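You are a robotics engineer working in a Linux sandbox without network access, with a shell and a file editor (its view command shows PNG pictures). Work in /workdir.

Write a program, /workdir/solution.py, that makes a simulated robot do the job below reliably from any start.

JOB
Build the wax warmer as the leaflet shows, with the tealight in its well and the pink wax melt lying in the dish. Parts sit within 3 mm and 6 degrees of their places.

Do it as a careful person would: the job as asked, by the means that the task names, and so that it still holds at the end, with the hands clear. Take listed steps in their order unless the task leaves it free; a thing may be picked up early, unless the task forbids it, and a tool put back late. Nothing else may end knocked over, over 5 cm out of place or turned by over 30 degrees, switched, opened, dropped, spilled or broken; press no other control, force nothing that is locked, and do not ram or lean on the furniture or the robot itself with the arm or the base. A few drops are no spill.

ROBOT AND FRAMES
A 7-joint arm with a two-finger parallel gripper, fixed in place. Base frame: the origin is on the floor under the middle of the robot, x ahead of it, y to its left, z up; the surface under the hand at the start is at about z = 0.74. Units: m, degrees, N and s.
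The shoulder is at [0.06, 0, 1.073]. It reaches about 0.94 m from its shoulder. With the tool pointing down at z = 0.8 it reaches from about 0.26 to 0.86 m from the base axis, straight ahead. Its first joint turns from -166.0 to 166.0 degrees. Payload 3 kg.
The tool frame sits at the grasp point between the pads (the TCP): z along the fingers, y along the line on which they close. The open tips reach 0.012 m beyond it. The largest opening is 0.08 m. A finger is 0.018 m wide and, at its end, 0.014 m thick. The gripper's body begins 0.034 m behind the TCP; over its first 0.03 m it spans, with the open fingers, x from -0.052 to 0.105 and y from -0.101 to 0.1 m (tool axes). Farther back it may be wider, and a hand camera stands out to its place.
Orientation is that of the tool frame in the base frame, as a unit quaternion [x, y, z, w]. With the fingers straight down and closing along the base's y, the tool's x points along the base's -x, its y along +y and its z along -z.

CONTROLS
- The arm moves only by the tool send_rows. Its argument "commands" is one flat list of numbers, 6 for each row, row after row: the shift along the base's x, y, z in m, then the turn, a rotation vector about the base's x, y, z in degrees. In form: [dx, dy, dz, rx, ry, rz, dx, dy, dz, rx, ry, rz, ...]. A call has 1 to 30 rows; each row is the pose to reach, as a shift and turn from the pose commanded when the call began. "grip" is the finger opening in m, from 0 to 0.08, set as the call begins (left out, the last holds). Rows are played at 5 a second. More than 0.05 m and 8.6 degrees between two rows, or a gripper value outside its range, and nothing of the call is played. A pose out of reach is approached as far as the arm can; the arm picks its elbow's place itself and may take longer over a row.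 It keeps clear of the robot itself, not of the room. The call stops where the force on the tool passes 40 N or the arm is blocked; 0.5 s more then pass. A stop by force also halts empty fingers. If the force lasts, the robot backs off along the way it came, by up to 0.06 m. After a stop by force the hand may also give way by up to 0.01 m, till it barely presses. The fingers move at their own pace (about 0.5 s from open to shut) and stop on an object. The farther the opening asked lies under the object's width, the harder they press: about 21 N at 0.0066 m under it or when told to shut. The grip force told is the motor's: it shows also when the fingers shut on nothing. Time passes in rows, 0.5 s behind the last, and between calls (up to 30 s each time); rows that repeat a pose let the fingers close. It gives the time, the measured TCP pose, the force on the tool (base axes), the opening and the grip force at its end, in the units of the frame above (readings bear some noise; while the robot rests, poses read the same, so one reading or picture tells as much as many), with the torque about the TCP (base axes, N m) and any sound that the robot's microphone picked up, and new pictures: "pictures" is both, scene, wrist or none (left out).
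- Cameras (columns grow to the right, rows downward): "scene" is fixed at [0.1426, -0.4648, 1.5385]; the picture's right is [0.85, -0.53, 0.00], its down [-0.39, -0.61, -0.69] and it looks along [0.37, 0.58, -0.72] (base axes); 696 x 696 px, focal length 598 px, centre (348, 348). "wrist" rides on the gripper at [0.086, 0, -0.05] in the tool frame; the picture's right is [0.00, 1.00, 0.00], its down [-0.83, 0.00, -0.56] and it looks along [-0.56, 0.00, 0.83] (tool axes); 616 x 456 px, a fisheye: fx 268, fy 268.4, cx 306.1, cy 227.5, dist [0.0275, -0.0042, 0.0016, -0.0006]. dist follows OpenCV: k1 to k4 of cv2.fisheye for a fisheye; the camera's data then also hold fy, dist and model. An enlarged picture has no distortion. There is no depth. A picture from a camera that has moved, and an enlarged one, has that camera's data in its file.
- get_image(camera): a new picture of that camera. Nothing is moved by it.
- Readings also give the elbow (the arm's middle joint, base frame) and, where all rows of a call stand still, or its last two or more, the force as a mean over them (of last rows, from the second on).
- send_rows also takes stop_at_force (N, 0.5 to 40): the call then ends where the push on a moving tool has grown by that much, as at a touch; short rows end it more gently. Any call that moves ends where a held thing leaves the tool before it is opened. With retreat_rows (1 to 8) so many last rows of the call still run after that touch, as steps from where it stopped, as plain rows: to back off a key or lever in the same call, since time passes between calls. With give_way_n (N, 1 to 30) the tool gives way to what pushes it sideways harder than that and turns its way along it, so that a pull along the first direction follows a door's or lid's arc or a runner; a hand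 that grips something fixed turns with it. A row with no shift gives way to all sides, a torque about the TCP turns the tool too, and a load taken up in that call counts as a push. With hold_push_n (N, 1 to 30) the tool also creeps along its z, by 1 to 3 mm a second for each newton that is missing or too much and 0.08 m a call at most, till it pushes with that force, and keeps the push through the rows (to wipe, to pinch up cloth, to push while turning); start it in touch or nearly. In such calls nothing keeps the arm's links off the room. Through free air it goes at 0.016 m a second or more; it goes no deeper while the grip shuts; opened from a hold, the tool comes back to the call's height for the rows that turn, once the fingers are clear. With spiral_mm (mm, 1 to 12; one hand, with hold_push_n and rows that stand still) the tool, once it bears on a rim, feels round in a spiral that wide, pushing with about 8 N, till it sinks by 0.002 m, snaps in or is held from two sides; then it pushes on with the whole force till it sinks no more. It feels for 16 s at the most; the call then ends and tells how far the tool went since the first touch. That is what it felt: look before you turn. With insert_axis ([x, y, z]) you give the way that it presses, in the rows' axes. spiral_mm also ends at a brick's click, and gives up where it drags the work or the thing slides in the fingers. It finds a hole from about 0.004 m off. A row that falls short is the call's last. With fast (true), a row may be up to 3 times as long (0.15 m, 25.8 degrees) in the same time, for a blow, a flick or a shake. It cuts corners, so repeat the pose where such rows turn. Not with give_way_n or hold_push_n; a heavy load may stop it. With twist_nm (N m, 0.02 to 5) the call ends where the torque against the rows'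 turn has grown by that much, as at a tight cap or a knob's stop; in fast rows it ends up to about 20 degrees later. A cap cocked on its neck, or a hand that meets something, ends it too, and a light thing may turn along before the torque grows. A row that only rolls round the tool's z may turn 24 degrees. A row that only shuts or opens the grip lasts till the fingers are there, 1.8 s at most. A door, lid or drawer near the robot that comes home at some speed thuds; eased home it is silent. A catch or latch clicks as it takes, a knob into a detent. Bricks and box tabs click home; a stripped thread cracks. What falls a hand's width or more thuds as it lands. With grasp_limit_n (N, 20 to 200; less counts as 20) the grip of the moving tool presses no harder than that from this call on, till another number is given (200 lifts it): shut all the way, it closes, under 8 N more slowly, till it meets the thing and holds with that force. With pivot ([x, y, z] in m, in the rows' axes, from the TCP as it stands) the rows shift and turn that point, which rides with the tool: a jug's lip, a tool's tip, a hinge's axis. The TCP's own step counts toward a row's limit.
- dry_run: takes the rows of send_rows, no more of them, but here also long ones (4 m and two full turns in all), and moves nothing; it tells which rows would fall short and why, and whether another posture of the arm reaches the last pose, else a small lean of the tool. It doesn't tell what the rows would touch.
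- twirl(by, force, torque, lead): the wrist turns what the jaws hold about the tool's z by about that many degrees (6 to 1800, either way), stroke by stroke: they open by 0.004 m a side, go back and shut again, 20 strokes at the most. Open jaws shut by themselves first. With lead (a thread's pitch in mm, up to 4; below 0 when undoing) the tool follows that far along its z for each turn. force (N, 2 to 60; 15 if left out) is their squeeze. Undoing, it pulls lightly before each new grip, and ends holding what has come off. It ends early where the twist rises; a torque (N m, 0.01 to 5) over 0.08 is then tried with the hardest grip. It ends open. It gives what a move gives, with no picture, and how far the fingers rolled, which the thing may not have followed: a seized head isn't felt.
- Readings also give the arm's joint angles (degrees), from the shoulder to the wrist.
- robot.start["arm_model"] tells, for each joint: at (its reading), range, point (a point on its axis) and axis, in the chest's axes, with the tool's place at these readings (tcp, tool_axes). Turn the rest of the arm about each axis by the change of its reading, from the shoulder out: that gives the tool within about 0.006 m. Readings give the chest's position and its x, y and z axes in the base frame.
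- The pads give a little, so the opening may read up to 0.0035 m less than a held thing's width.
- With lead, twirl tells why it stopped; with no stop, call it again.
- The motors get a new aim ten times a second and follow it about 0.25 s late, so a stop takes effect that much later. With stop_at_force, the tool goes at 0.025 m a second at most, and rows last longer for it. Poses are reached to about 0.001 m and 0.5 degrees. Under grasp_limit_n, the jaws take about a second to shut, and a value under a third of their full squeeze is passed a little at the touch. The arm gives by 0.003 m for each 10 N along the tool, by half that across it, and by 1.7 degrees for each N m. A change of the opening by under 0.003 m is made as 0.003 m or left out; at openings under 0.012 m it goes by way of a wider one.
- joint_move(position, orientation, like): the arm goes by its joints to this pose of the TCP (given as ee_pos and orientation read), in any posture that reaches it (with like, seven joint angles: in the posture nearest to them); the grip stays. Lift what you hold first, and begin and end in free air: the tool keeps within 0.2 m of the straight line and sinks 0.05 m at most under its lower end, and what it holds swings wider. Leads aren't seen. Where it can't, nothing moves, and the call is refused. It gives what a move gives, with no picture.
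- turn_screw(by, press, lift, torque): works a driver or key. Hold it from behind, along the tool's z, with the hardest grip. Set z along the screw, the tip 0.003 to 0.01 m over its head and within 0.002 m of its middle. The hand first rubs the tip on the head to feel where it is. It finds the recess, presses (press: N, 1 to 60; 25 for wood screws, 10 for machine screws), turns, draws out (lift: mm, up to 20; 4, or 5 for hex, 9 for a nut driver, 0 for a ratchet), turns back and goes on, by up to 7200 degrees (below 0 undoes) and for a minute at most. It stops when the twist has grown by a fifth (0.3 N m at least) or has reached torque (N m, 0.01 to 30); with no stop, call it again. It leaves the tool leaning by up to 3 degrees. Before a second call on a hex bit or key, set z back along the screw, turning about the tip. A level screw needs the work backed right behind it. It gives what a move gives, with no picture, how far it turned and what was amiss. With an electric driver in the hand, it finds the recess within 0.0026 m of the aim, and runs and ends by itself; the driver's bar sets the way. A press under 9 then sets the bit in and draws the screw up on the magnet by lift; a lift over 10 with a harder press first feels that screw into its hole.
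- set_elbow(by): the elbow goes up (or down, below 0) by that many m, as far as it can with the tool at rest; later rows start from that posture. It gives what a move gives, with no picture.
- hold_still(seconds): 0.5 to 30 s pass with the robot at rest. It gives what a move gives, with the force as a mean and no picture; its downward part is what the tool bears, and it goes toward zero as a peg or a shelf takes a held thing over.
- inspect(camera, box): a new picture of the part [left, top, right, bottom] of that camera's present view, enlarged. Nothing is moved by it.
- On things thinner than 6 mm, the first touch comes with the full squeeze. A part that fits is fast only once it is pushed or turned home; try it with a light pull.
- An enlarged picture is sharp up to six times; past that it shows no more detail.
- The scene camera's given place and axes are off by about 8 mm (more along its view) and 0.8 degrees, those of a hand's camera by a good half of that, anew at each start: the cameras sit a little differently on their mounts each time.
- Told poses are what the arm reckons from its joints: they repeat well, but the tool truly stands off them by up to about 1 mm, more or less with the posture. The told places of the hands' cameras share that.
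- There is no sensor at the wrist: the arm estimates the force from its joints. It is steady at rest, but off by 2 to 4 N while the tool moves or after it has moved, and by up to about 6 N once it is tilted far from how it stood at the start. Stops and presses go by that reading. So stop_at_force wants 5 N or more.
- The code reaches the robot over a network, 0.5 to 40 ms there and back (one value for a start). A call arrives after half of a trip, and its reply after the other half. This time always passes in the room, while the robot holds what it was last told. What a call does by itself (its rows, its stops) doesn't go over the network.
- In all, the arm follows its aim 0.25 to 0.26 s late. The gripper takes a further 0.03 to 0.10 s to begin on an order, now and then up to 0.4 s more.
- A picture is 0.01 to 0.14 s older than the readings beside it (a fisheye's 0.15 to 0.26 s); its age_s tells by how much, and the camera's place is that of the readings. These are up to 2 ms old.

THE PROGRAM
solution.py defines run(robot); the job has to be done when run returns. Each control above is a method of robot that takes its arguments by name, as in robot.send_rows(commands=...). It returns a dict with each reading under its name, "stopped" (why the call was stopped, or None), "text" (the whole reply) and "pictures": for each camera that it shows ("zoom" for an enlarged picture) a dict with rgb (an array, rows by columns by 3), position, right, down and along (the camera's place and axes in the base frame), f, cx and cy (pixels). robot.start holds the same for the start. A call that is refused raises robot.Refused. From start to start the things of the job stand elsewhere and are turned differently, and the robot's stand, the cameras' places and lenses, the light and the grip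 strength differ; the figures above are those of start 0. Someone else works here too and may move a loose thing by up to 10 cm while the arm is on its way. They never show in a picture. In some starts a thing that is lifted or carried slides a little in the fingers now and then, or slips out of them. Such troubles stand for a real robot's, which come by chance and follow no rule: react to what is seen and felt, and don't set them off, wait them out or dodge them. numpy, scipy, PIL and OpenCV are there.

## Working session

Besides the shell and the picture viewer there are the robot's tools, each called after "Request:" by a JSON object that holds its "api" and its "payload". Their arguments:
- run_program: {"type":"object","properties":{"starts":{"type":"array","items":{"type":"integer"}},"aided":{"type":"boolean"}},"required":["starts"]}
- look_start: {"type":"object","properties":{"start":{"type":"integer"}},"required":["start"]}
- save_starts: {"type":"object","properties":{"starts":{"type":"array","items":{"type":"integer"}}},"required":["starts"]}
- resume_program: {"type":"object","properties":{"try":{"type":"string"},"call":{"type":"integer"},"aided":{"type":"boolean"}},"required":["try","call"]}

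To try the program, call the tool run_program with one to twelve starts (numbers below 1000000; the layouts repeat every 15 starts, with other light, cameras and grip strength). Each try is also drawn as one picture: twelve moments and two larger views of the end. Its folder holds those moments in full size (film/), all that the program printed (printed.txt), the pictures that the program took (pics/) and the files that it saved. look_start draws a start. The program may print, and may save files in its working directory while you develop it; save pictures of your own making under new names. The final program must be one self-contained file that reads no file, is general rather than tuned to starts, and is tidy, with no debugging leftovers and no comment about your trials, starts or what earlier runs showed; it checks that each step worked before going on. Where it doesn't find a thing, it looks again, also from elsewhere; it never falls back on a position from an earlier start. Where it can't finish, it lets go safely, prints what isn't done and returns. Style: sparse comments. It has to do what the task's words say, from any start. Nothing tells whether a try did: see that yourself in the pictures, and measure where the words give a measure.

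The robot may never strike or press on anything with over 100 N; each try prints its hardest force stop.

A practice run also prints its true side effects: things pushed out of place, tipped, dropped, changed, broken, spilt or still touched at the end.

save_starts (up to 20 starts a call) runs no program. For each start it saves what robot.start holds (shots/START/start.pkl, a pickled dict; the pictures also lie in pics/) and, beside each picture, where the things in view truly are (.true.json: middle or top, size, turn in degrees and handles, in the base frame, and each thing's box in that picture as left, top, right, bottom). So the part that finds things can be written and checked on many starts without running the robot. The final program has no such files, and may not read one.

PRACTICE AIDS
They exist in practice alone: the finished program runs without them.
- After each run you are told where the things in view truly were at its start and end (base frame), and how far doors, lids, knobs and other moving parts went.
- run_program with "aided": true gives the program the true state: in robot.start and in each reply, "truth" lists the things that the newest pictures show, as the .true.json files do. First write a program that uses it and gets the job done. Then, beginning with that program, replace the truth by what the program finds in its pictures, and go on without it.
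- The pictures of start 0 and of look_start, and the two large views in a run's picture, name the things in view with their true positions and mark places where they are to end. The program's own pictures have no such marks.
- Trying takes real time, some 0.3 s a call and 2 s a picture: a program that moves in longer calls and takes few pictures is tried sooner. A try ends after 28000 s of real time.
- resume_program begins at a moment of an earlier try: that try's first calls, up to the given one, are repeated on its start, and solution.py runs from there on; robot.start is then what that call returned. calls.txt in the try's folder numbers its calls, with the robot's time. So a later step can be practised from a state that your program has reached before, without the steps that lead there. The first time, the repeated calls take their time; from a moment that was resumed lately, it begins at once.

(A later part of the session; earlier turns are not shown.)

View /workdir/a.png

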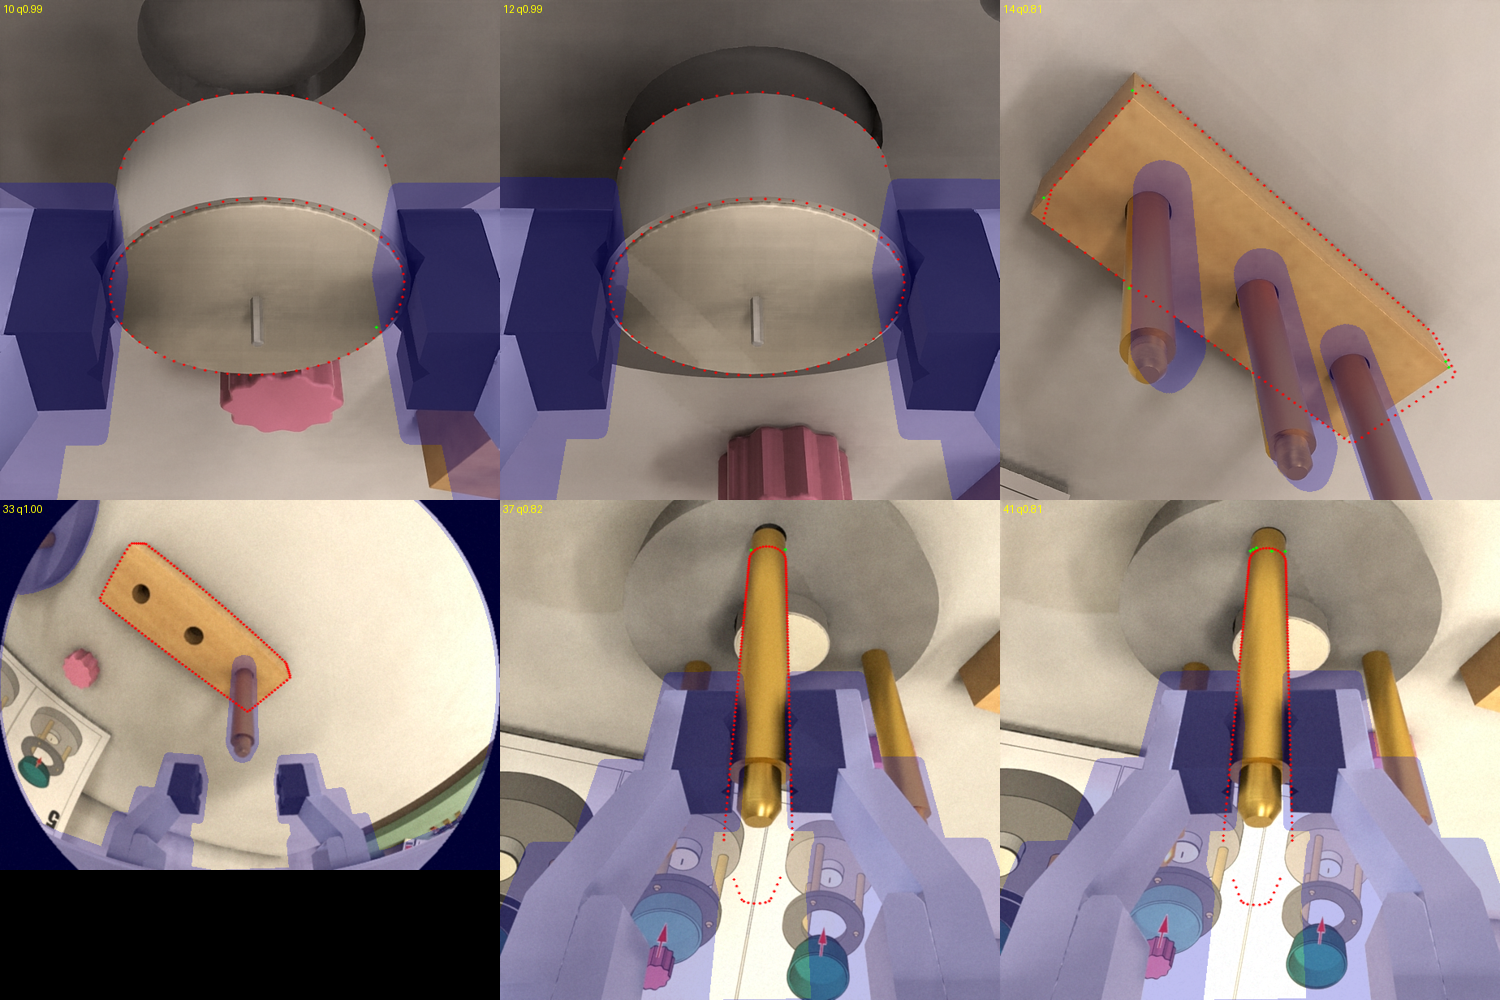

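```bash
cd /workdir; ls; wc -l src/*.py dev/*; cat build.sh; cat src/a_geometry.py src/b_view.py
```

```text
a.png
b.png
build.sh
dev
e7.npy
m0.png
m1.png
m2.png
pics
runs
shots
show_truth.py
solution.py
src
start0
  142 src/a_geometry.py
  259 src/b_view.py
  245 src/c_search.py
  264 src/d_arm.py
   57 src/e_eyes.py
  413 src/f_job.py
   28 dev/base0.py
   36 dev/base1.py
   27 dev/cal0.py
   40 dev/cal1.py
   33 dev/col.py
    3 dev/ed.py
   21 dev/leaf0.py
   38 dev/lib.py
   11 dev/mont.py
   23 dev/replay.py
   11 dev/show.py
    2 dev/sum.sh
   12 dev/t2.py
    4 dev/t3.py
   14 dev/t4.py
   36 dev/t5.py
    8 dev/t6.py
   26 dev/t_fit.py
   23 dev/t_search.py
   79 dev/tail.py
   52 dev/vis0.py
 1907 total
#!/bin/bash
cd /workdir; cat src/*.py > solution.py
if [ "$1" != final ]; then cat dev/tail.py >> solution.py; python3 - <<'P'
s=open('solution.py').read()
open('solution.py','a').write('\n_SOURCE=%r\n'%s)
P
fi
python3 -c "import ast;ast.parse(open('solution.py').read())" && wc -l solution.py
"""Builds the wax warmer: tealight, three posts, ring, dish, wax melt, in the leaflet's order."""
import copy
import itertools
from collections import namedtuple

import cv2
import numpy as np
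from numpy.linalg import inv, norm
from scipy.optimize import least_squares, minimize
from scipy.spatial.transform import Rotation

# Lengths are in m, angles in degrees. A part's frame sits in the middle of its underside, z up.
TABLE = 0.74
FOOT_R, FOOT_H, WELL_R, WELL_DEPTH = 0.065, 0.022, 0.0196, 0.006
HOLE_CIRCLE, HOLE_R, HOLE_DEPTH = 0.046, 0.0061, 0.015
POST_R, POST_SHOULDER, POST_H = 0.006, 0.077, 0.085
RING_R, RING_BORE, RING_H, RING_HOLE_R = 0.057, 0.0317, 0.006, 0.0044
REST_L, REST_H, RAIL_W, RAIL_OFFSET = 0.12, 0.012, 0.01, 0.03
TEALIGHT_R, TEALIGHT_H, WAX_R = 0.019, 0.016, 0.0182
MELT_R, MELT_H = 0.017, 0.017
DISH_R, DISH_H, DISH_SEAT, DISH_FLOOR, DISH_FLARE = 0.0413, 0.029, 0.008, 0.011, 15.0
HOLDER_SIZE, HOLDER_PITCH, HOLDER_DEPTH = (0.14, 0.045, 0.022), 0.045, 0.016
LEAFLET_W, LEAFLET_L, LEAFLET_LEAN, LEAFLET_DEPTH = 0.42, 0.305, 60.0, 0.2
FINGER_TIP = 0.012
UP = np.array([0.0, 0.0, 1.0])

# Outer shapes as (radius, height) pairs.
PROFILES = {
    'foot': [(FOOT_R, 0), (FOOT_R, FOOT_H)],
    'tealight': [(TEALIGHT_R, 0), (TEALIGHT_R, TEALIGHT_H)],
    'post': [(POST_R, 0), (POST_R, POST_SHOULDER), (0.004, 0.082), (0.0023, POST_H)],
    'ring': [(RING_R, 0), (RING_R, RING_H)],
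    'dish': [(0.031, 0), (0.0357, 0.008), (DISH_R, DISH_H - 0.001), (DISH_R - 0.0006, DISH_H)],
    'melt': [(MELT_R, 0), (MELT_R, MELT_H)],
}


def ramp(x, low, high):
    return np.clip((x - low) / (high - low), 0, 1)


def unit(v):
    return v / np.maximum(norm(v, axis=-1, keepdims=True), 1e-12)


def wrap(angle, period=360.0):
    return (angle + period / 2) % period - period / 2


def heading(angle):
    a = np.radians(angle)
    return np.stack([np.cos(a), np.sin(a), np.zeros_like(a)], -1)


def azimuth(v):
    return np.degrees(np.arctan2(v[..., 1], v[..., 0]))


def pose(p=(0, 0, 0), R=np.eye(3)):
    T = np.eye(4)
    T[:3, :3], T[:3, 3] = R, p
    return T


def shift(x=0.0, y=0.0, z=0.0):
    return pose((x, y, z))


def turn(axis, angle):
    return pose(R=Rotation.from_euler(axis, angle, degrees=True).as_matrix())


def nudge(x):
    return pose(x[:3], Rotation.from_rotvec(x[3:6], degrees=True).as_matrix())


def upright(p, yaw=0.0):
    return pose(p) @ turn('z', yaw)


def at_height(T, z):
    return shift(z=z - T[2, 3]) @ T


def apply(T, points):
    return np.asarray(points) @ T[:3, :3].T + T[:3, 3]


def place_of(T):
    return T[..., :3, 3]


def yaw_of(T):
    return float(azimuth(T[:3, 0]))


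def lean_of(T):
    return float(np.degrees(np.arccos(np.clip(T[2, 2], -1, 1))))


def gap(A, B):
    return float(norm(place_of(A) - place_of(B)))


def rotation_between(a, b):
    axis = np.cross(a, b)
    return Rotation.from_rotvec(unit(axis) * np.arctan2(norm(axis), a @ b))


def circle(radius, z, n=48):
    return heading(np.arange(n) * 360.0 / n) * radius + UP * z


def solid(profile, n=48):
    return np.vstack([circle(r, z, n) for r, z in profile])


def box(xs, ys, zs, step=1.0):
    """Points on the faces of a box."""
    axes = [np.linspace(a, b, int(np.ceil(abs(b - a) / step)) + 1) for a, b in (xs, ys, zs)]
    points = np.stack(np.meshgrid(*axes), -1).reshape(-1, 3)
    return points[np.any((points == points.min(0)) | (points == points.max(0)), axis=1)]


def hole_places(z):
    return heading(np.arange(3) * 120.0) * HOLE_CIRCLE + UP * z


def finger_blocks(opening, step=1.0):
    inner = opening / 2
    return [box((-x, x), (side * (inner + y0), side * (inner + y1)), zs, step) for side in (-1, 1)
            for x, y0, y1, zs in ((0.009, 0, 0.014, (-0.008, FINGER_TIP)),
                                  (0.010, 0.005, 0.021, (-0.018, -0.006)),
                                  (0.0105, 0.003, 0.027, (-0.04, -0.018)))]


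def leaflet_points(u, s):
    """Places on the printed face, in the frame at the middle of its lower edge (y points back)."""
    u, s = np.broadcast_arrays(np.asarray(u, float), np.asarray(s, float))
    lean = np.radians(LEAFLET_LEAN)
    return np.stack([u, s * np.cos(lean), s * np.sin(lean)], -1)


class View:
    """One picture with its camera; colours are taken relative to those of the table."""

    def __init__(self, picture, mount=np.eye(4), table_colour=None):
        u, _, vt = np.linalg.svd(np.array([picture['right'], picture['down'], picture['along']], float).T)
        self.told = pose(picture['position'], u @ vt)
        self.T = self.told @ mount
        self.focal = np.array([picture['f'], picture.get('fy', picture['f'])], float)
        self.centre = np.array([picture['cx'], picture['cy']], float) - 0.5
        self.dist = picture.get('dist')
        rgb = cv2.GaussianBlur(np.asarray(picture['rgb'], np.float32), (0, 0), 0.9) + 8
        self.size = np.array(rgb.shape[1::-1])
        self.free = np.ones(rgb.shape[:2], np.uint8)
        if self.dist is not None:
            self._hide_lens_border(rgb)
        log = np.log(rgb)
        light, red, blue = log.mean(2), log[..., 0] - log[..., 1], log[..., 2] - log[..., 1]
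        plain = (light > 4.2) & (abs(red - 0.04) < 0.12) & (abs(blue + 0.08) < 0.13)
        if plain.sum() < 100:
            plain = light > 0
        if table_colour is None:
            table_colour = np.median(red[plain]), np.median(blue[plain])
        self.table_colour = table_colour
        level = np.percentile(light[plain], 60)
        self.light, self.red, self.blue = light - level, red - table_colour[0], blue - table_colour[1]
        self.rgb = (rgb / np.exp(level + np.array([table_colour[0], 0, table_colour[1]]))).astype(np.float32)
        self.maps = {}

    def _hide_lens_border(self, rgb):
        rows, cols = np.indices(rgb.shape[:2])
        radius = np.hypot(cols - self.centre[0], rows - self.centre[1])
        lit = rgb.max(2) > 40
        if lit.any():
            self.free[radius > np.percentile(radius[lit], 99.8) - 5] = 0

    @property
    def eye(self):
        return place_of(self.T)

    def map(self, name):
        if name not in self.maps:
            self.maps[name] = np.asarray(MAPS[name](self), np.float32)
        return self.maps[name]

    def project(self, points, T=None):
        T = self.T if T is None else T
        d = (np.asarray(points) - T[:3, 3]) @ T[:3, :3]
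        if self.dist is None:
            return d[..., :2] / np.maximum(d[..., 2:], 1e-3) * self.focal + self.centre
        r = np.hypot(d[..., 0], d[..., 1]) + 1e-12
        t = np.arctan2(r, d[..., 2])
        bent = t * np.polyval([*self.dist[::-1], 1.0], np.minimum(t * t, 2.5))
        return d[..., :2] * (bent / r)[..., None] * self.focal + self.centre

    def ray(self, pixel):
        m = (np.asarray(pixel, float) - self.centre) / self.focal
        if self.dist is None:
            return self.T[:3, :3] @ unit(np.r_[m, 1.0])
        t = bent = norm(m)
        for _ in range(6):
            t = bent / np.polyval([*self.dist[::-1], 1.0], t * t)
        return self.T[:3, :3] @ np.r_[unit(m) * np.sin(t), np.cos(t)]

    def pixel_size(self, point):
        return float(norm(point - self.eye) / self.focal[0])

    def read(self, image, pixels, nearest=False):
        grid = np.clip(pixels, -1e4, 1e4).astype(np.float32)
        flat = grid if grid.ndim == 3 else grid.reshape(1, -1, 2)
        out = cv2.remap(image, flat[..., 0], flat[..., 1], cv2.INTER_NEAREST if nearest else cv2.INTER_LINEAR)
        return out.reshape(grid.shape[:-1] + image.shape[2:])

    def sample(self, name, points):
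        """A map's values at these places, and which of the places are in plain sight."""
        pixels = self.project(points)
        return self.read(self.map(name), pixels), self.read(self.free, pixels, True) > 0

    def without(self, bodies, margin=0.001):
        """The same view with what these convex bodies cover left out."""
        other = copy.copy(self)
        other.free = self.free.copy()
        for body in bodies:
            body = body[unit(body - self.eye) @ self.T[:3, 2] > 0.1]
            if len(body) > 2:
                hull = cv2.convexHull(np.clip(self.project(body), -8000, 8000).round().astype(np.int32))
                cv2.fillConvexPoly(other.free, hull, 0)
                width = int(2 * margin / self.pixel_size(body.mean(0))) + 1
                cv2.polylines(other.free, [hull], True, 0, min(width, 200))
        return other

    def without_hand(self, tool, opening, margin):
        palm = [box((0.0, 0.032), (y, y + 0.02), (-0.05, -0.036)) for y in np.arange(-0.104, 0.1, 0.02)]
        return self.without([apply(tool, b) for b in finger_blocks(opening, 0.01) + palm], margin)


MAPS = {
    'light': lambda v: v.light,
    'yellowness': lambda v: -v.blue,
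    'colour': lambda v: v.rgb,
    'shade': lambda v: np.log(v.rgb) * 0.6,
    'cream edge': lambda v: -2.5 * v.blue,
    'dim': lambda v: -v.rgb.mean(2),
    'low red': lambda v: -v.rgb[..., 0],
    'teal edge': lambda v: v.rgb[..., 1:].mean(2) - v.rgb[..., 0],
    'pink edge': lambda v: v.rgb[..., 0] - v.rgb[..., 1],
    'gold edge': lambda v: v.rgb[..., 0] - v.rgb[..., 2],
    'teal': lambda v: ramp(-v.red, 0.2, 0.4),
    'pink': lambda v: ramp(v.red, 0.15, 0.3) * ramp(v.blue, 0.03, 0.11),
    'wood': lambda v: ramp(-v.blue, 0.12, 0.26) * ramp(v.red, 0.03, 0.12) * ramp(-v.blue - v.red, -0.03, 0.05),
    'brass': lambda v: ramp(-v.blue, 0.36, 0.55) * ramp(-v.blue - v.red, 0.15, 0.3),
    'plain': lambda v: 1 - ramp(np.hypot(v.red, v.blue), 0.1, 0.2),
    'black': lambda v: ramp(-v.light, 0.65, 0.9) * (1 - ramp(np.hypot(v.red, v.blue), 0.2, 0.35)),
}


# An edge is (points, tangents, outward directions, map): the map is high on the inner side.

def rim(radius, z, name, n=60, centre=(0, 0, 0), inward=False, keep=None):
    out = circle(1.0, 0, n)
    points = out * radius + UP * z + centre
    edge = points, np.cross(UP, out), -out if inward else out
    chosen = np.ones(n, bool) if keep is None else keep(points, edge[2])
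    return tuple(part[chosen] for part in edge) + (name,)


def wall_hidden(eye):
    return lambda points, out: np.sum((eye - points) * out, 1) < 0


def wall_seen(eye):
    return lambda points, out: np.sum((eye - points) * out, 1) > 0


def outline(body, eye, name, spacing=0.002):
    """The contour of a convex body as seen from the eye."""
    ahead = unit(body.mean(0) - eye)
    side = unit(np.cross(ahead, np.eye(3)[np.argmin(abs(ahead))]))
    rays = body - eye
    flat = rays @ np.c_[side, np.cross(ahead, side)] / np.maximum(rays @ ahead, 1e-3)[:, None]
    corners = body[cv2.convexHull((flat * 1000).astype(np.float32), returnPoints=False).ravel()]
    steps = np.roll(corners, -1, 0) - corners
    ends = np.cumsum(norm(steps, axis=1))
    along = np.arange(spacing / 2, ends[-1], spacing)
    i = np.searchsorted(ends, along)
    tangents = unit(steps[i])
    points = corners[i] + steps[i] - tangents * (ends[i] - along)[:, None]
    out = unit(np.cross(tangents, points - eye))
    return points, tangents, out * np.sign(np.sum(out * (points - body.mean(0)), 1))[:, None], name


def foot_edges(eye, well=True, holes=(0, 1, 2)):
    edges = [rim(FOOT_R, FOOT_H, 'dim', 120, keep=wall_hidden(eye))]
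    edges += [rim(HOLE_R, 0, 'dim', 24, hole_places(FOOT_H)[i]) for i in holes]
    return edges + [rim(WELL_R, FOOT_H, 'colour', 48)] * well


def ring_edges(eye, holes=True, bore=True):
    edges = [outline(solid(PROFILES['ring'], 120), eye, 'low red', 0.003)]
    if bore:
        edges += [rim(RING_BORE, RING_H, 'low red', inward=True, keep=wall_hidden(eye)),
                  rim(RING_BORE, 0, 'low red', inward=True, keep=wall_seen(eye))]
    return edges + [rim(RING_HOLE_R, 0, 'shade', 20, c) for c in hole_places(RING_H)] * holes


def post_edges(eye, buried=0.0):
    *edge, name = outline(solid([(POST_R, buried)] + PROFILES['post'][1:]), eye, 'gold edge', 0.001)
    real = abs(edge[0][:, 2] - (POST_SHOULDER + 0.0025)) > 0.0022
    return [tuple(part[real] for part in edge) + (name,)]


def tealight_edges(eye, sunk=False):
    return [rim(WAX_R, TEALIGHT_H, 'cream edge', 72), rim(TEALIGHT_R, 0, 'shade', 60, keep=wall_seen(eye))][:2 - sunk]


def dish_edges(eye):
    return [outline(solid(PROFILES['dish'][1:], 96), eye, 'teal edge')]


def melt_edges(eye):
    return [outline(solid([(MELT_R - 0.0007, 0), (MELT_R - 0.0007, MELT_H)]), eye, 'pink edge', 0.001)]


def holder_edges(eye):
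    x, y, z = HOLDER_SIZE
    return [outline(box((-x / 2, x / 2), (-y / 2, y / 2), (0, z)), eye, 'gold edge', 0.003)]


def trace(view, edges, T, reach):
    """Looks across each edge for its image: model points, pixels, pixel normals, and whether found."""
    pixel = view.pixel_size(place_of(T))
    step = max(0.5, 0.00012 / pixel)
    half = 3 + max(5, round(reach / pixel / step))
    offsets = np.arange(-half, half + 1) * step
    out = [(np.zeros((0, 3)), np.zeros((0, 2)), np.zeros((0, 2)), np.zeros(0, bool))]
    for local, tangents, outward, name in edges:
        pixels = view.project(apply(T, local))
        clear = np.all((pixels > 3) & (pixels < view.size - 4), axis=1)
        if clear.any():
            clear &= view.read(view.free, pixels, True) > 0
        if not clear.any():
            continue
        local, pixels = local[clear], pixels[clear]
        along = unit(view.project(apply(T, local + 1e-4 * tangents[clear])) - pixels)
        across = np.c_[along[:, 1], -along[:, 0]]
        away = view.project(apply(T, local + 1e-4 * outward[clear])) - pixels
        across *= np.where(np.sum(across * away, 1) < 0, -1, 1)[:, None]
        grid = pixels[:, None] + offsets[None, :, None] * across[:, None]
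        profile = sum(view.read(view.map(name), grid + 1.3 * k * step * along[:, None]) for k in range(-2, 3)) / 5
        slope = profile[:, :-2] - profile[:, 2:]
        if slope.ndim == 3:
            slope = norm(slope, axis=2) / np.sqrt(3)
        usable = (view.read(view.free, grid, True) > 0) & np.all((grid > 1) & (grid < view.size - 2), axis=2)
        before, here, after = slope[:, :-2], slope[:, 1:-1], slope[:, 2:]
        peaks = (here >= before) & (here >= after) & usable[:, :-4] & usable[:, 4:]
        merit = np.where(peaks, here, 0) * (1 - 0.5 * (offsets[2:-2] / offsets[-1]) ** 2)
        pick = np.arange(len(local)), merit.argmax(1)
        bend = np.minimum(before[pick] - 2 * here[pick] + after[pick], -1e-9)
        offset = offsets[2:-2][pick[1]] + step / 2 * np.clip((before[pick] - after[pick]) / bend, -1, 1)
        out.append((local, pixels + offset[:, None] * across, across, peaks[pick] & (here[pick] > 0.009)))
    return tuple(np.concatenate(part) for part in zip(*out))


class Fit:
    """Fits a model's edges to a view. spread: how far the pose may stray along and about the frame's axes."""

    def __init__(self, view, model, guess, spread, reach=0.004, frame=None, tolerance=0.0005):
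        frame = guess if frame is None else frame
        inner = inv(frame) @ guess
        spread = np.asarray(spread, float)
        steps = np.diag([1e-5] * 3 + [1e-2] * 3)
        pixel = view.pixel_size(place_of(guess))
        tolerance = max(tolerance, pixel)
        x = np.zeros(6)
        self.view, self.T, self.quality, self.count = view, guess, 0.0, 0
        for width in np.geomspace(max(reach, 2 * tolerance), 2 * tolerance, 6):
            local, pixels, normals, found = trace(view, model(apply(inv(self.T), view.eye)), self.T, width)
            if found.sum() < 12:
                return
            self.points, self.pixels, self.normals = local[found], pixels[found], normals[found]
            noise = 0.0002 * np.sqrt(found.sum() / 25)
            for _ in range(4):
                error = self.misfit(frame @ nudge(x) @ inner) * pixel
                slopes = np.array([(self.misfit(frame @ nudge(x + s) @ inner) * pixel - error) / s.sum()
                                   for s in steps]).T * spread
                weights = 1 / (1 + (error / (width / 3.5)) ** 2) / noise ** 2
                x = x - spread * np.linalg.solve(slopes.T @ (slopes * weights[:, None]) + np.eye(6),
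                                                 slopes.T @ (weights * error) + x / spread)
            self.T = frame @ nudge(x) @ inner
        self.inliers = abs(self.misfit(self.T)) * pixel < tolerance
        self.count = int(self.inliers.sum())
        self.quality = self.count / len(found)

    def misfit(self, T, camera=None):
        return np.sum((self.view.project(apply(T, self.points), camera) - self.pixels) * self.normals, 1)

    def good(self, quality=0.55, count=25):
        return self.quality >= quality and self.count >= count
```

```bash
cd /workdir; cat src/c_search.py src/d_arm.py
```

```text
class Plan:
    """A view laid out on a level plane, in which shapes are looked for."""

    def __init__(self, view, z, centre, half, cell=0.002):
        self.view, self.cell = view, cell
        steps = np.arange(-half, half + cell / 2, cell)
        self.points = np.stack(np.broadcast_arrays(centre[0] + steps[None], centre[1] + steps[:, None], z), -1)
        self.pixels = view.project(self.points)
        rays = self.points - view.eye
        distance = norm(rays, axis=2)
        sharp = distance ** 2 / np.maximum(-rays[..., 2], 1e-3) / view.focal[0] < 0.007
        self.free = ((view.read(view.free, self.pixels, True) > 0) & sharp).astype(np.float32)

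    def layer(self, name):
        return self.view.read(self.view.map(name), self.pixels)

    def shape(self, size, inside):
        n = int(np.ceil(size / self.cell))
        y, x = np.mgrid[-n:n + 1, -n:n + 1] * self.cell
        kernel = inside(x, y).astype(np.float32)
        return kernel / kernel.sum()

    def band(self, inner, outer, towards=None):
        def inside(x, y):
            sector = True if towards is None else abs(wrap(np.degrees(np.arctan2(y, x)) - towards)) <= 45
            return (np.hypot(x, y) >= inner) & (np.hypot(x, y) <= outer) & sector
        return self.shape(outer, inside)

    def bar(self, yaw, length, width, margin=0.0):
        """A rectangle, or with a margin a frame of that width around it."""
        def inside(x, y):
            c, s, _ = heading(yaw)
            beyond = np.maximum(abs(x * c + y * s) - length / 2, abs(y * c - x * s) - width / 2)
            return (beyond > 0) & (beyond <= margin) if margin else beyond <= 0
        return self.shape(np.hypot(length, width) / 2 + 1.5 * margin, inside)

    def mean(self, layer, kernel, needed=0.55):
        seen = cv2.filter2D(self.free, -1, kernel, borderType=cv2.BORDER_CONSTANT)
        total = cv2.filter2D(layer * self.free, -1, kernel, borderType=cv2.BORDER_CONSTANT)
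        return np.where(seen > needed, total / np.maximum(seen, needed), np.nan)

    def stands_out(self, name, inner, outer):
        layer = self.layer(name)
        return self.mean(layer, inner) - self.mean(layer, outer, 0.3)

    def peaks(self, score, floor, count=3, apart=0.04):
        score = np.nan_to_num(score, nan=-1.0)
        for _ in range(count):
            at = np.unravel_index(score.argmax(), score.shape)
            if score[at] < floor:
                return
            near = norm(self.points - self.points[at], axis=2) < apart
            middle = self.points[near & (score > 0.95 * score[at])].mean(0)
            yield float(score[at]), middle, at
            score = np.where(near, -1.0, score)


def melt_score(plan):
    return plan.stands_out('pink', plan.band(0, 0.013), plan.band(0.028, 0.038))


def dish_score(plan):
    return plan.stands_out('teal', plan.band(0, 0.036), plan.band(0.056, 0.068))


def ring_score(plan):
    black = plan.layer('black')
    return (plan.mean(black, plan.band(0.035, 0.054)) - plan.mean(black, plan.band(0, 0.024), 0.2)
            - plan.mean(black, plan.band(0.064, 0.076), 0.3))


def tealight_score(plan):
    waxy = plan.layer('light') + 2 * np.clip(plan.layer('yellowness'), -0.03, 0.1)
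    inside = plan.band(0, 0.016)
    top = plan.mean(waxy, inside, 0.8)
    sides = np.sort([np.nan_to_num(top - plan.mean(waxy, plan.band(0.02, 0.026, a), 0.4))
                     for a in range(0, 360, 60)], axis=0)
    even = 1 - ramp(np.sqrt(np.maximum(plan.mean(waxy ** 2, inside, 0.8) - top ** 2, 0)), 0.06, 0.16)
    tint = plan.stands_out('yellowness', inside, plan.band(0.021, 0.03))
    lighter = plan.stands_out('light', inside, plan.band(0.07, 0.085))
    return (np.tanh(sides[:3].mean(0) / 0.2) * even * ramp(tint, 0.005, 0.035) * ramp(lighter, -0.1, 0.03)
            * plan.mean(plan.layer('plain'), inside)
            * (1 - ramp(plan.mean(plan.layer('black'), plan.band(0.03, 0.05), 0.2), 0.3, 0.55)))


def foot_score(plan):
    light = plan.layer('light')
    top = plan.band(0.024, 0.058)
    level = plan.mean(light, top)
    sides = np.sort([np.nan_to_num(plan.mean(light, plan.band(0.074, 0.088, a), 0.3) - level, nan=0.1)
                     for a in range(0, 360, 60)], axis=0)
    return (np.tanh(sides[1:4].mean(0) / 0.2) * (1 - ramp(sides[3], 0.55, 0.8))
            * ramp(plan.mean(plan.layer('plain'), top), 0.4, 0.8)
            * (1 - ramp(plan.mean(plan.layer('black'), plan.band(0, 0.075)), 0.15, 0.3))
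            * ramp(plan.mean(plan.layer('plain'), plan.band(0.074, 0.088), 0.3), 0.3, 0.7))


# Score, height of the plane above the part's underside, least score.
SEARCHES = {
    'melt': (melt_score, MELT_H / 2, 0.45),
    'dish': (dish_score, 0.018, 0.45),
    'ring': (ring_score, RING_H / 2, 0.45),
    'tealight': (tealight_score, TEALIGHT_H, 0.3),
    'foot': (foot_score, FOOT_H * 0.7, 0.35),
}


def search(view, name, centre, radius, z=TABLE):
    """Places where a part may stand, the likeliest first, as (score, pose)."""
    if name == 'holder':
        return search_holder(view, centre, radius)
    scorer, height, floor = SEARCHES[name]
    plan = Plan(view, z + height, centre, radius + 0.09, 0.002 if radius < 0.3 or name == 'tealight' else 0.003)
    score = np.where(norm(plan.points[..., :2] - centre[:2], axis=2) <= radius, scorer(plan), np.nan)
    return [(s, upright([p[0], p[1], z])) for s, p, _ in plan.peaks(score, floor)]


def search_holder(view, centre, radius):
    length, width, height = HOLDER_SIZE
    plan = Plan(view, TABLE + 0.6 * height, centre, radius + 0.09, 0.003 if radius < 0.3 else 0.004)
    yaws = np.arange(0, 180, 7.5)
    scores = np.nan_to_num([plan.stands_out('wood', plan.bar(a, length, width), plan.bar(
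        a, length + 0.016, width + 0.016, 0.014)) for a in yaws], nan=-1.0)
    return [(s, upright([p[0], p[1], TABLE], yaws[scores[:, at[0], at[1]].argmax()]))
            for s, p, at in plan.peaks(scores.max(0), 0.55, apart=0.1)]


def standing_posts(plan, height):
    """How much it looks as if a post rose from each place of the plan."""
    rays = plan.points - plan.view.eye
    side, ahead = unit(np.cross(rays, UP)), unit(rays * [1, 1, 0])

    def brass(offset):
        value, seen = plan.view.sample('brass', plan.points + offset)
        return np.where(seen, value, 0.3)
    shaft = np.mean([brass(UP * z + side * s) for z in np.linspace(0, height - 0.012, 5) for s in (-0.003, 0.003)], 0)
    beyond = np.mean([brass(-ahead * 0.01), brass(UP * height + ahead * 0.007)], 0)
    return (0.9 * shaft - 0.45 * beyond).astype(np.float32)


def find_foot_holes(view, foot, posts=False):
    """The foot's pose by its three holes, dark or with posts in them, with how plainly they show."""
    plan = Plan(view, foot[2, 3] + FOOT_H, place_of(foot), 0.085, 0.001)
    dark = -plan.stands_out('light', plan.band(0, 0.005), plan.band(0.008, 0.012))
    dark = np.clip(np.nan_to_num(dark, nan=0.15), 0, 0.9).astype(np.float32)
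    if posts:
        dark = np.maximum(dark, standing_posts(plan, POST_H - HOLE_DEPTH))
    middle, reach, best = len(dark) // 2, 18, (0.0, foot)
    for yaw in np.arange(0, 120, 2.0):
        cells = middle + np.round(heading(yaw + np.arange(3) * 120.0) * HOLE_CIRCLE / plan.cell).astype(int)
        each = [dark[y - reach:y + reach + 1, x - reach:x + reach + 1] for x, y, _ in cells]
        score = (np.min(each, 0) + np.mean(each, 0)) / 2
        row, col = np.unravel_index(score.argmax(), score.shape)
        if score[row, col] > best[0]:
            p = plan.points[middle - reach + row, middle - reach + col]
            best = float(score[row, col]), upright(p - UP * FOOT_H, yaw)
    return best


def find_ring_holes(view, ring, yaws):
    """The ring turned about its axis to where the rims of its holes show best."""
    out = circle(1.0, 0, 24)
    centres = heading(yaws[:, None] + np.arange(3) * 120.0).reshape(len(yaws), 3, 1, 3) * HOLE_CIRCLE + UP * RING_H

    def shade(radius):
        return view.sample('shade', apply(ring, (centres + out * radius).reshape(len(yaws), -1, 3)))
    (inside, seen), (outside, also_seen) = shade(RING_HOLE_R - 0.0009), shade(RING_HOLE_R + 0.0009)
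    plain = shade(RING_HOLE_R + 0.0027)[0]
    step = np.minimum(norm(inside - outside, axis=2), 0.25) - np.minimum(norm(outside - plain, axis=2), 0.25)
    return ring @ turn('z', yaws[np.argmax((step * (seen & also_seen)).sum(1))])


def find_rest(view, ring):
    """The pose of the two wooden rails that show around and inside the ring, or None."""
    plan = Plan(view, TABLE + REST_H - 0.003, place_of(ring), 0.09)
    rays = plan.points - view.eye
    level = plan.points + rays * (ring[2, 3] + RING_H / 2 - plan.points[..., 2:]) / rays[..., 2:]
    radius = norm((level - place_of(ring))[..., :2], axis=2)
    wood = ((plan.layer('wood') - 0.3) * plan.free * ((radius < RING_BORE) | (radius > RING_R))).astype(np.float32)
    near = norm((plan.points - place_of(ring))[..., :2], axis=2) < 0.02
    best = 0.04, None
    for yaw in np.arange(0, 180, 3.0):
        c, s, _ = heading(yaw)
        rails = plan.shape(0.072, lambda x, y: (abs(x * c + y * s) < REST_L / 2)
                           & (abs(abs(y * c - x * s) - RAIL_OFFSET) < RAIL_W / 2))
        score = cv2.filter2D(wood, -1, rails) * near
        if score.max() > best[0]:
            best = score.max(), upright(np.r_[plan.points.reshape(-1, 3)[score.argmax(), :2], TABLE], yaw)
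    return best[1]


LEAFLET_PINK = leaflet_points([-0.014, 0.052, -0.05, 0.153], [0.127, 0.106, 0.097, 0.066])
LEAFLET_TEAL = leaflet_points([-0.116, -0.152, 0.031, 0.073, 0.133, 0.173, 0.153, 0.153],
                              [0.127, 0.091, 0.109, 0.107, 0.066, 0.066, 0.046, 0.086])


def find_leaflet(view):
    """The leaflet's pose by the pink and teal spots of its print, with a score."""
    soft = {name: cv2.GaussianBlur(view.map(name) * view.free, (0, 0), 1.2) for name in ('pink', 'teal')}

    def score(x):
        T = upright([x[0], x[1], TABLE], x[2])
        if (view.eye - place_of(T)) @ T[:3, 1] > 0.2:
            return 0.0
        return sum(view.read(soft[name], view.project(apply(T, spots))).mean()
                   for name, spots in (('pink', LEAFLET_PINK), ('teal', LEAFLET_TEAL))) / 2
    _, _, stats, blobs = cv2.connectedComponentsWithStats((soft['pink'] > 0.4).astype(np.uint8))
    trials = []
    for blob in blobs[1:][np.argsort(-stats[1:, cv2.CC_STAT_AREA])[:8]]:
        ray = view.ray(blob)
        for spot in LEAFLET_PINK if ray[2] < -0.05 else []:
            at = view.eye + ray * (TABLE + spot[2] - view.eye[2]) / ray[2]
            for yaw in azimuth(at) - 90 + np.arange(-75, 76, 3.0):
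                trials.append(np.r_[(at - apply(turn('z', yaw), spot))[:2], yaw])
    if not trials:
        return 0.0, None
    start = max(trials, key=score)
    simplex = np.vstack([start, start + np.diag([0.004, 0.004, 2.0])])
    best = minimize(lambda x: -score(x), start, method='Nelder-Mead', options={'initial_simplex': simplex})
    return -best.fun, upright([best.x[0], best.x[1], TABLE], best.x[2])


def leaflet_face(leaflet):
    u, s = np.meshgrid(np.linspace(-LEAFLET_W / 2, LEAFLET_W / 2, 9), [0.005, LEAFLET_L / 2, LEAFLET_L])
    face = apply(leaflet, leaflet_points(u, s))
    return [face[:, i:i + 2].reshape(-1, 3) for i in range(8)]


def scan(view, model, guess, frame, ranges, count=3):
    """The poses on a grid of shifts and turns in the frame that best suit the model's edges."""
    grid = np.stack(np.meshgrid(*ranges), -1).reshape(-1, 6)
    moves = np.tile(np.eye(4), (len(grid), 1, 1))
    moves[:, :3, 3], moves[:, :3, :3] = grid[:, :3], Rotation.from_rotvec(grid[:, 3:], degrees=True).as_matrix()
    poses = frame @ moves @ inv(frame) @ guess
    score = np.zeros(len(poses))
    for points, _, out, name in model(apply(inv(guess), view.eye)):
        if view.map(name).ndim == 2 and len(points):
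            every = slice(None, None, 1 + len(points) // 70)
            (inner, seen), (outer, also_seen) = (
                view.sample(name, (points + d * out)[every] @ poses[:, :3, :3].swapaxes(1, 2) + poses[:, None, :3, 3])
                for d in (-0.0015, 0.0015))
            score += (np.tanh((inner - outer) / 0.15) * (seen & also_seen)).sum(1)
    return poses[np.argsort(-score)[:count]]


class Trouble(Exception):
    """A step did not work; it may be tried again."""


class Dropped(Trouble):
    pass


DOWN = pose(R=np.diag([-1.0, 1.0, -1.0]))


def tilted(tilt):
    """The tool pointing down; a positive tilt lowers the camera's side."""
    return turn('y', -tilt) @ DOWN


def tip_depth(tilt):
    return FINGER_TIP * np.cos(np.radians(tilt)) + 0.009 * abs(np.sin(np.radians(tilt)))


def spun(angles):
    return np.array([turn('z', a) for a in angles])


def turn_size(A, B):
    return np.degrees(np.arccos(np.clip((np.sum(A[..., :3, :3] * B[..., :3, :3], (-2, -1)) - 1) / 2, -1, 1)))


class Arm:
    def __init__(self, robot):
        self.robot = robot
        self.note(robot.start)
        self.aim = self.tool
        self.least_width = None
        model = robot.start['arm_model']
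        points, axes = np.array(model['point']), np.array(model['axis'])
        self.shoulder = np.array(robot.start['chest position']) + points[0]
        self.upper, self.fore = norm(points[3] - points[0]), norm(points[4] - points[3])
        self.crook = np.arccos(unit(points[4] - points[3]) @ unit(axes[4]))
        to_tool = np.array(model['tcp']) - points[4]
        self.drop = to_tool @ model['tool_axes'][2]
        self.offset = np.sqrt(to_tool @ to_tool - self.drop ** 2)
        self.roll_range = model['range'][6]

    def note(self, reading):
        self.reading = reading
        self.tool = pose(reading['ee_pos'], Rotation.from_quat(reading['orientation']).as_matrix())
        self.opening = reading['grip_width']

    def posture(self, tools):
        """With the elbow up: how stretched the arm is, and about the angles of its last three joints."""
        z = tools[..., :3, 2]
        knuckle = place_of(tools) - z * self.drop
        outward = unit((knuckle - self.shoulder) * [1, 1, 0])
        forearm = outward
        for _ in range(5):
            back = -unit(forearm - z * np.sum(forearm * z, -1, keepdims=True))
            span = knuckle + back * self.offset - self.shoulder
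            length = norm(span, axis=-1, keepdims=True)
            along = span / length
            below = unit(along * along[..., 2:] - UP)
            cosine = (length ** 2 + self.fore ** 2 - self.upper ** 2) / (2 * length * self.fore)
            angle = np.arccos(np.clip(cosine, -1, 1)) + self.crook
            forearm = along * np.cos(angle) + below * np.sin(angle)
        bend = unit(z - forearm * np.sum(forearm * z, -1, keepdims=True))
        swivel = np.degrees(np.arccos(np.clip(np.sum(bend * (below * np.cos(angle) - along * np.sin(angle)), -1), -1, 1)))
        flex = np.degrees(np.arccos(np.clip(np.sum(forearm * z, -1), -1, 1)))
        x = tools[..., :3, 0]
        roll = np.degrees(np.arctan2(np.sum(np.cross(back, x) * z, -1), np.sum(back * x, -1)))
        middle = np.mean(self.roll_range)
        return length[..., 0] / (self.upper + self.fore), swivel, flex, middle + wrap(roll - middle)

    def strain(self, tools):
        """How awkward these poses are for the arm; infinite where it cannot take them."""
        stretch, swivel, flex, roll = self.posture(tools)
        spare = np.minimum(roll - self.roll_range[0], self.roll_range[1] - roll)
        cost = (6 * ramp(stretch, 0.955, 0.993) ** 2 + 3 * (1 - ramp(spare, 8, 35)) + abs(roll) / 200
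                + 3 * (1 - ramp(flex, 5, 18)) + 3 * ramp(swivel, 50, 130))
        return np.where((stretch < 0.993) & (stretch > 0.4) & (spare > 8) & (swivel < 130), cost, np.inf)

    def line(self, start, goal):
        """Closely spaced poses to the goal, turning the way that the last joint allows."""
        swings = [rotation_between(-UP, T[:3, 2]) for T in (start, goal)]
        yaws = [azimuth(-s.inv().apply(T[:3, 0])) for s, T in zip(swings, (start, goal))]
        rolls = self.posture(np.array([start, goal]))[3]
        swept = wrap(azimuth(place_of(goal) - self.shoulder) - azimuth(place_of(start) - self.shoulder))
        expected = swept - (rolls[1] - rolls[0])
        spin = wrap(yaws[1] - yaws[0])
        if abs(spin) > 25:
            spin = expected + wrap(spin - expected)
        a, b = (s.as_rotvec() for s in swings)
        n = int(np.ceil(max(gap(start, goal) / 0.01, (abs(spin) + np.degrees(norm(b - a))) / 4, 1)))
        t = np.arange(1, n + 1)[:, None] / n
        poses = np.tile(np.eye(4), (n, 1, 1))
        poses[:, :3, 3] = place_of(start) + t * (place_of(goal) - place_of(start))
        poses[:, :3, :3] = (Rotation.from_rotvec(a + t * (b - a))
                            * Rotation.from_euler('z', yaws[0] + t * spin, degrees=True)).as_matrix() @ DOWN[:3, :3]
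        return poses

    def send(self, poses, **options):
        """Plays these poses as rows; tells whether the call ran to its end."""
        start, poses = self.aim, np.asarray(poses)
        turns = Rotation.from_matrix(poses[:, :3, :3] @ start[:3, :3].T).as_rotvec(degrees=True)
        rows = np.c_[place_of(poses) - place_of(start), turns]
        self.note(self.robot.send_rows(commands=[round(float(v), 6) for v in rows.ravel()], **options))
        stopped = self.reading['stopped']
        self.aim = poses[-1]
        way = place_of(self.aim) - place_of(start)
        if stopped and "row's line" in stopped and turn_size(start, self.aim) < 1:
            along = unit(way) * ((place_of(self.tool) - place_of(start)) @ unit(way))
            self.aim = pose(place_of(start) + along, start[:3, :3])
        elif stopped or 'hold_push_n' in options or gap(self.tool, self.aim) > 0.004:
            self.aim = self.tool
        if self.least_width is not None and self.opening < self.least_width:
            self.least_width = None
            raise Dropped('it slipped out of the fingers')
        return not stopped

    def follow(self, path, speed=0.2, **options):
        """Goes along closely spaced poses, starting and ending gently."""
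        path = np.concatenate([self.aim[None], path])
        moves = norm(np.diff(place_of(path), axis=0), axis=1) / (speed / 5)
        turns = turn_size(path[1:], path[:-1]) / min(8.0, 50 * speed)
        done = np.r_[0, np.cumsum(np.maximum(np.maximum(moves, turns), 1e-6))]
        n = int(np.ceil(done[-1])) + (2 if done[-1] > 1.5 else 0)
        pace = np.minimum(1, np.minimum(np.arange(1, n + 1), np.arange(n, 0, -1)) / 2.0)
        rows = []
        for mark in np.cumsum(pace) / pace.sum() * done[-1]:
            i = min(np.searchsorted(done, mark), len(done) - 1)
            part = (mark - done[i - 1]) / (done[i] - done[i - 1])
            step = inv(path[i - 1]) @ path[i]
            turned = Rotation.from_matrix(step[:3, :3]).as_rotvec(degrees=True)
            rows.append(path[i - 1] @ nudge(np.r_[place_of(step), turned] * part))
        if 'stop_at_force' not in options:
            rows += rows[-1:] * 2
        while rows:
            swept = np.cumsum(turn_size(np.array(rows), np.array([self.aim] + rows[:-1])))
            count = min(30, max(1, int(np.searchsorted(swept, 120))))
            if not self.send(rows[:count], **options):
                return False
            rows = rows[count:]
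        return True

    def move(self, goal, speed=0.1, **options):
        if not self.follow(self.line(self.aim, goal), speed, **options):
            raise Trouble('the arm was stopped: ' + self.reading['stopped'])

    def feel(self, goal, force=7.0):
        """Goes slowly towards the goal, up to a touch; tells how far short it ended."""
        self.follow(self.line(self.aim, goal), 0.05, stop_at_force=force)
        way = place_of(goal) - place_of(self.aim)
        return float(norm(way))

    def rise(self, height, speed=0.1):
        self.move(shift(z=height) @ self.aim, speed)

    def rest(self, rows=2, **options):
        self.send([self.aim] * rows, **options)

    def open(self, opening):
        self.least_width = None
        self.rest(2, grip=float(np.clip(opening, 0, 0.08)))

    def shut(self):
        self.rest(4, grip=0.0)


def kind(name):
    return name.rstrip('123')


def body_of(name, T, n=24):
    if name == 'holder':
        x, y, z = HOLDER_SIZE
        return apply(T, box((-x / 2, x / 2), (-y / 2, y / 2), (0, z)))
    return apply(T, solid(PROFILES[kind(name)], n))


HAND = np.vstack([
    box((-0.03, 0.03), (-0.101, 0.101), (-0.05, -0.036), 0.01),
    box((-0.032, 0.032), (-0.104, 0.104), (-0.125, -0.06), 0.03),
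    box((-0.052, -0.035), (-0.03, 0.03), (-0.1, -0.045), 0.015),
    apply(shift(0.0935, 0, -0.0605) @ turn('y', -34), box((-0.016, 0.016), (-0.016, 0.016), (-0.014, 0.014), 0.011)),
    np.linspace([0.08, 0, -0.075], [0.045, 0, -0.11], 4),
    solid([(0.05, -0.13), (0.06, -0.17), (0.09, -0.2), (0.09, -0.27)], 12),
])


class World:
    """Where things stand, and how much room they leave the hand."""

    def __init__(self):
        self.poses, self.parents = {}, {}
        self.leaflet = None
        self.held = None

    def put(self, name, T):
        if name in self.poses:
            change = T @ inv(self.poses[name])
            for child in [c for c, parent in self.parents.items() if parent == name]:
                self.poses[child] = change @ self.poses[child]
        self.poses[name] = T

    def attach(self, name, T, parent):
        self.poses[name], self.parents[name] = T, parent

    def forget(self, name):
        self.poses.pop(name, None)
        self.parents.pop(name, None)

    def columns(self):
        """Upright cylinders that enclose the things: name, x, y, radius, top."""
        for name, T in self.poses.items():
            if name == 'rest':
                yield name, T[0, 3], T[1, 3], 0.07, TABLE + REST_H
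            elif name == 'holder':
                for p in apply(T, np.linspace([-0.054, 0, 0], [0.054, 0, 0], 5)):
                    yield name, p[0], p[1], 0.028, TABLE + HOLDER_SIZE[2]
            elif kind(name) == 'post' and lean_of(T) > 8:
                for p in apply(T, np.linspace(0.005, POST_H - 0.005, 8)[:, None] * UP):
                    yield name, p[0], p[1], POST_R + 0.001, p[2] + POST_R
            else:
                body = body_of(name, T)
                middle = body.mean(0)
                yield name, middle[0], middle[1], norm((body - middle)[:, :2], axis=1).max(), body[:, 2].max()

    def tallest(self, start, goal):
        """The highest top near the way between two poses."""
        way = np.linspace(start[:2, 3], goal[:2, 3], 20)
        return max([top for _, x, y, radius, top in self.columns() if norm(way - [x, y], axis=1).min() < radius + 0.15],
                   default=TABLE + FOOT_H)

    def hang(self, tool, opening):
        """How far the hand and its load reach below the grasp point."""
        load = [body_of(*self.held)] if self.held else []
        return -float((np.vstack([HAND] + finger_blocks(opening) + load) @ tool[2, :3]).min())

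    def room(self, tools, opening, touching=(), load=True):
        """Least distance from the hand to anything; fingers and load may meet the things named in touching."""
        near = finger_blocks(opening, 0.009)
        if self.held and load:
            near.append(body_of(*self.held))
        local = np.vstack([HAND] + near).astype(np.float32)
        tools = np.asarray(tools, np.float32)
        points = local @ tools[:, :3, :3].swapaxes(1, 2) + tools[:, None, :3, 3]

        def checked(name):
            return points[:, :len(HAND)] if name in touching else points
        room = checked('table')[..., 2].min(1) - TABLE
        low, high = points.min((0, 1)), points.max((0, 1))
        for name, x, y, radius, top in self.columns():
            if max(low[0] - x, x - high[0], low[1] - y, y - high[1]) - radius < 0.05 and low[2] - top < 0.05:
                p = checked(name)
                beside = np.hypot(p[..., 0] - x, p[..., 1] - y) - radius
                room = np.minimum(room, np.maximum(beside, p[..., 2] - top).min(1))
        if self.leaflet is not None:
            p = apply(inv(self.leaflet).astype(np.float32), points)
            c, s, _ = heading(LEAFLET_LEAN)
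            outside = np.max([p[..., 2] * c - p[..., 1] * s, abs(p[..., 0]) - LEAFLET_W / 2,
                              p[..., 1] - LEAFLET_DEPTH, p[..., 2] - LEAFLET_L * s], 0)
            room = np.minimum(room, outside.min(1) - 0.004)
        return np.minimum(room, 0.05)
```

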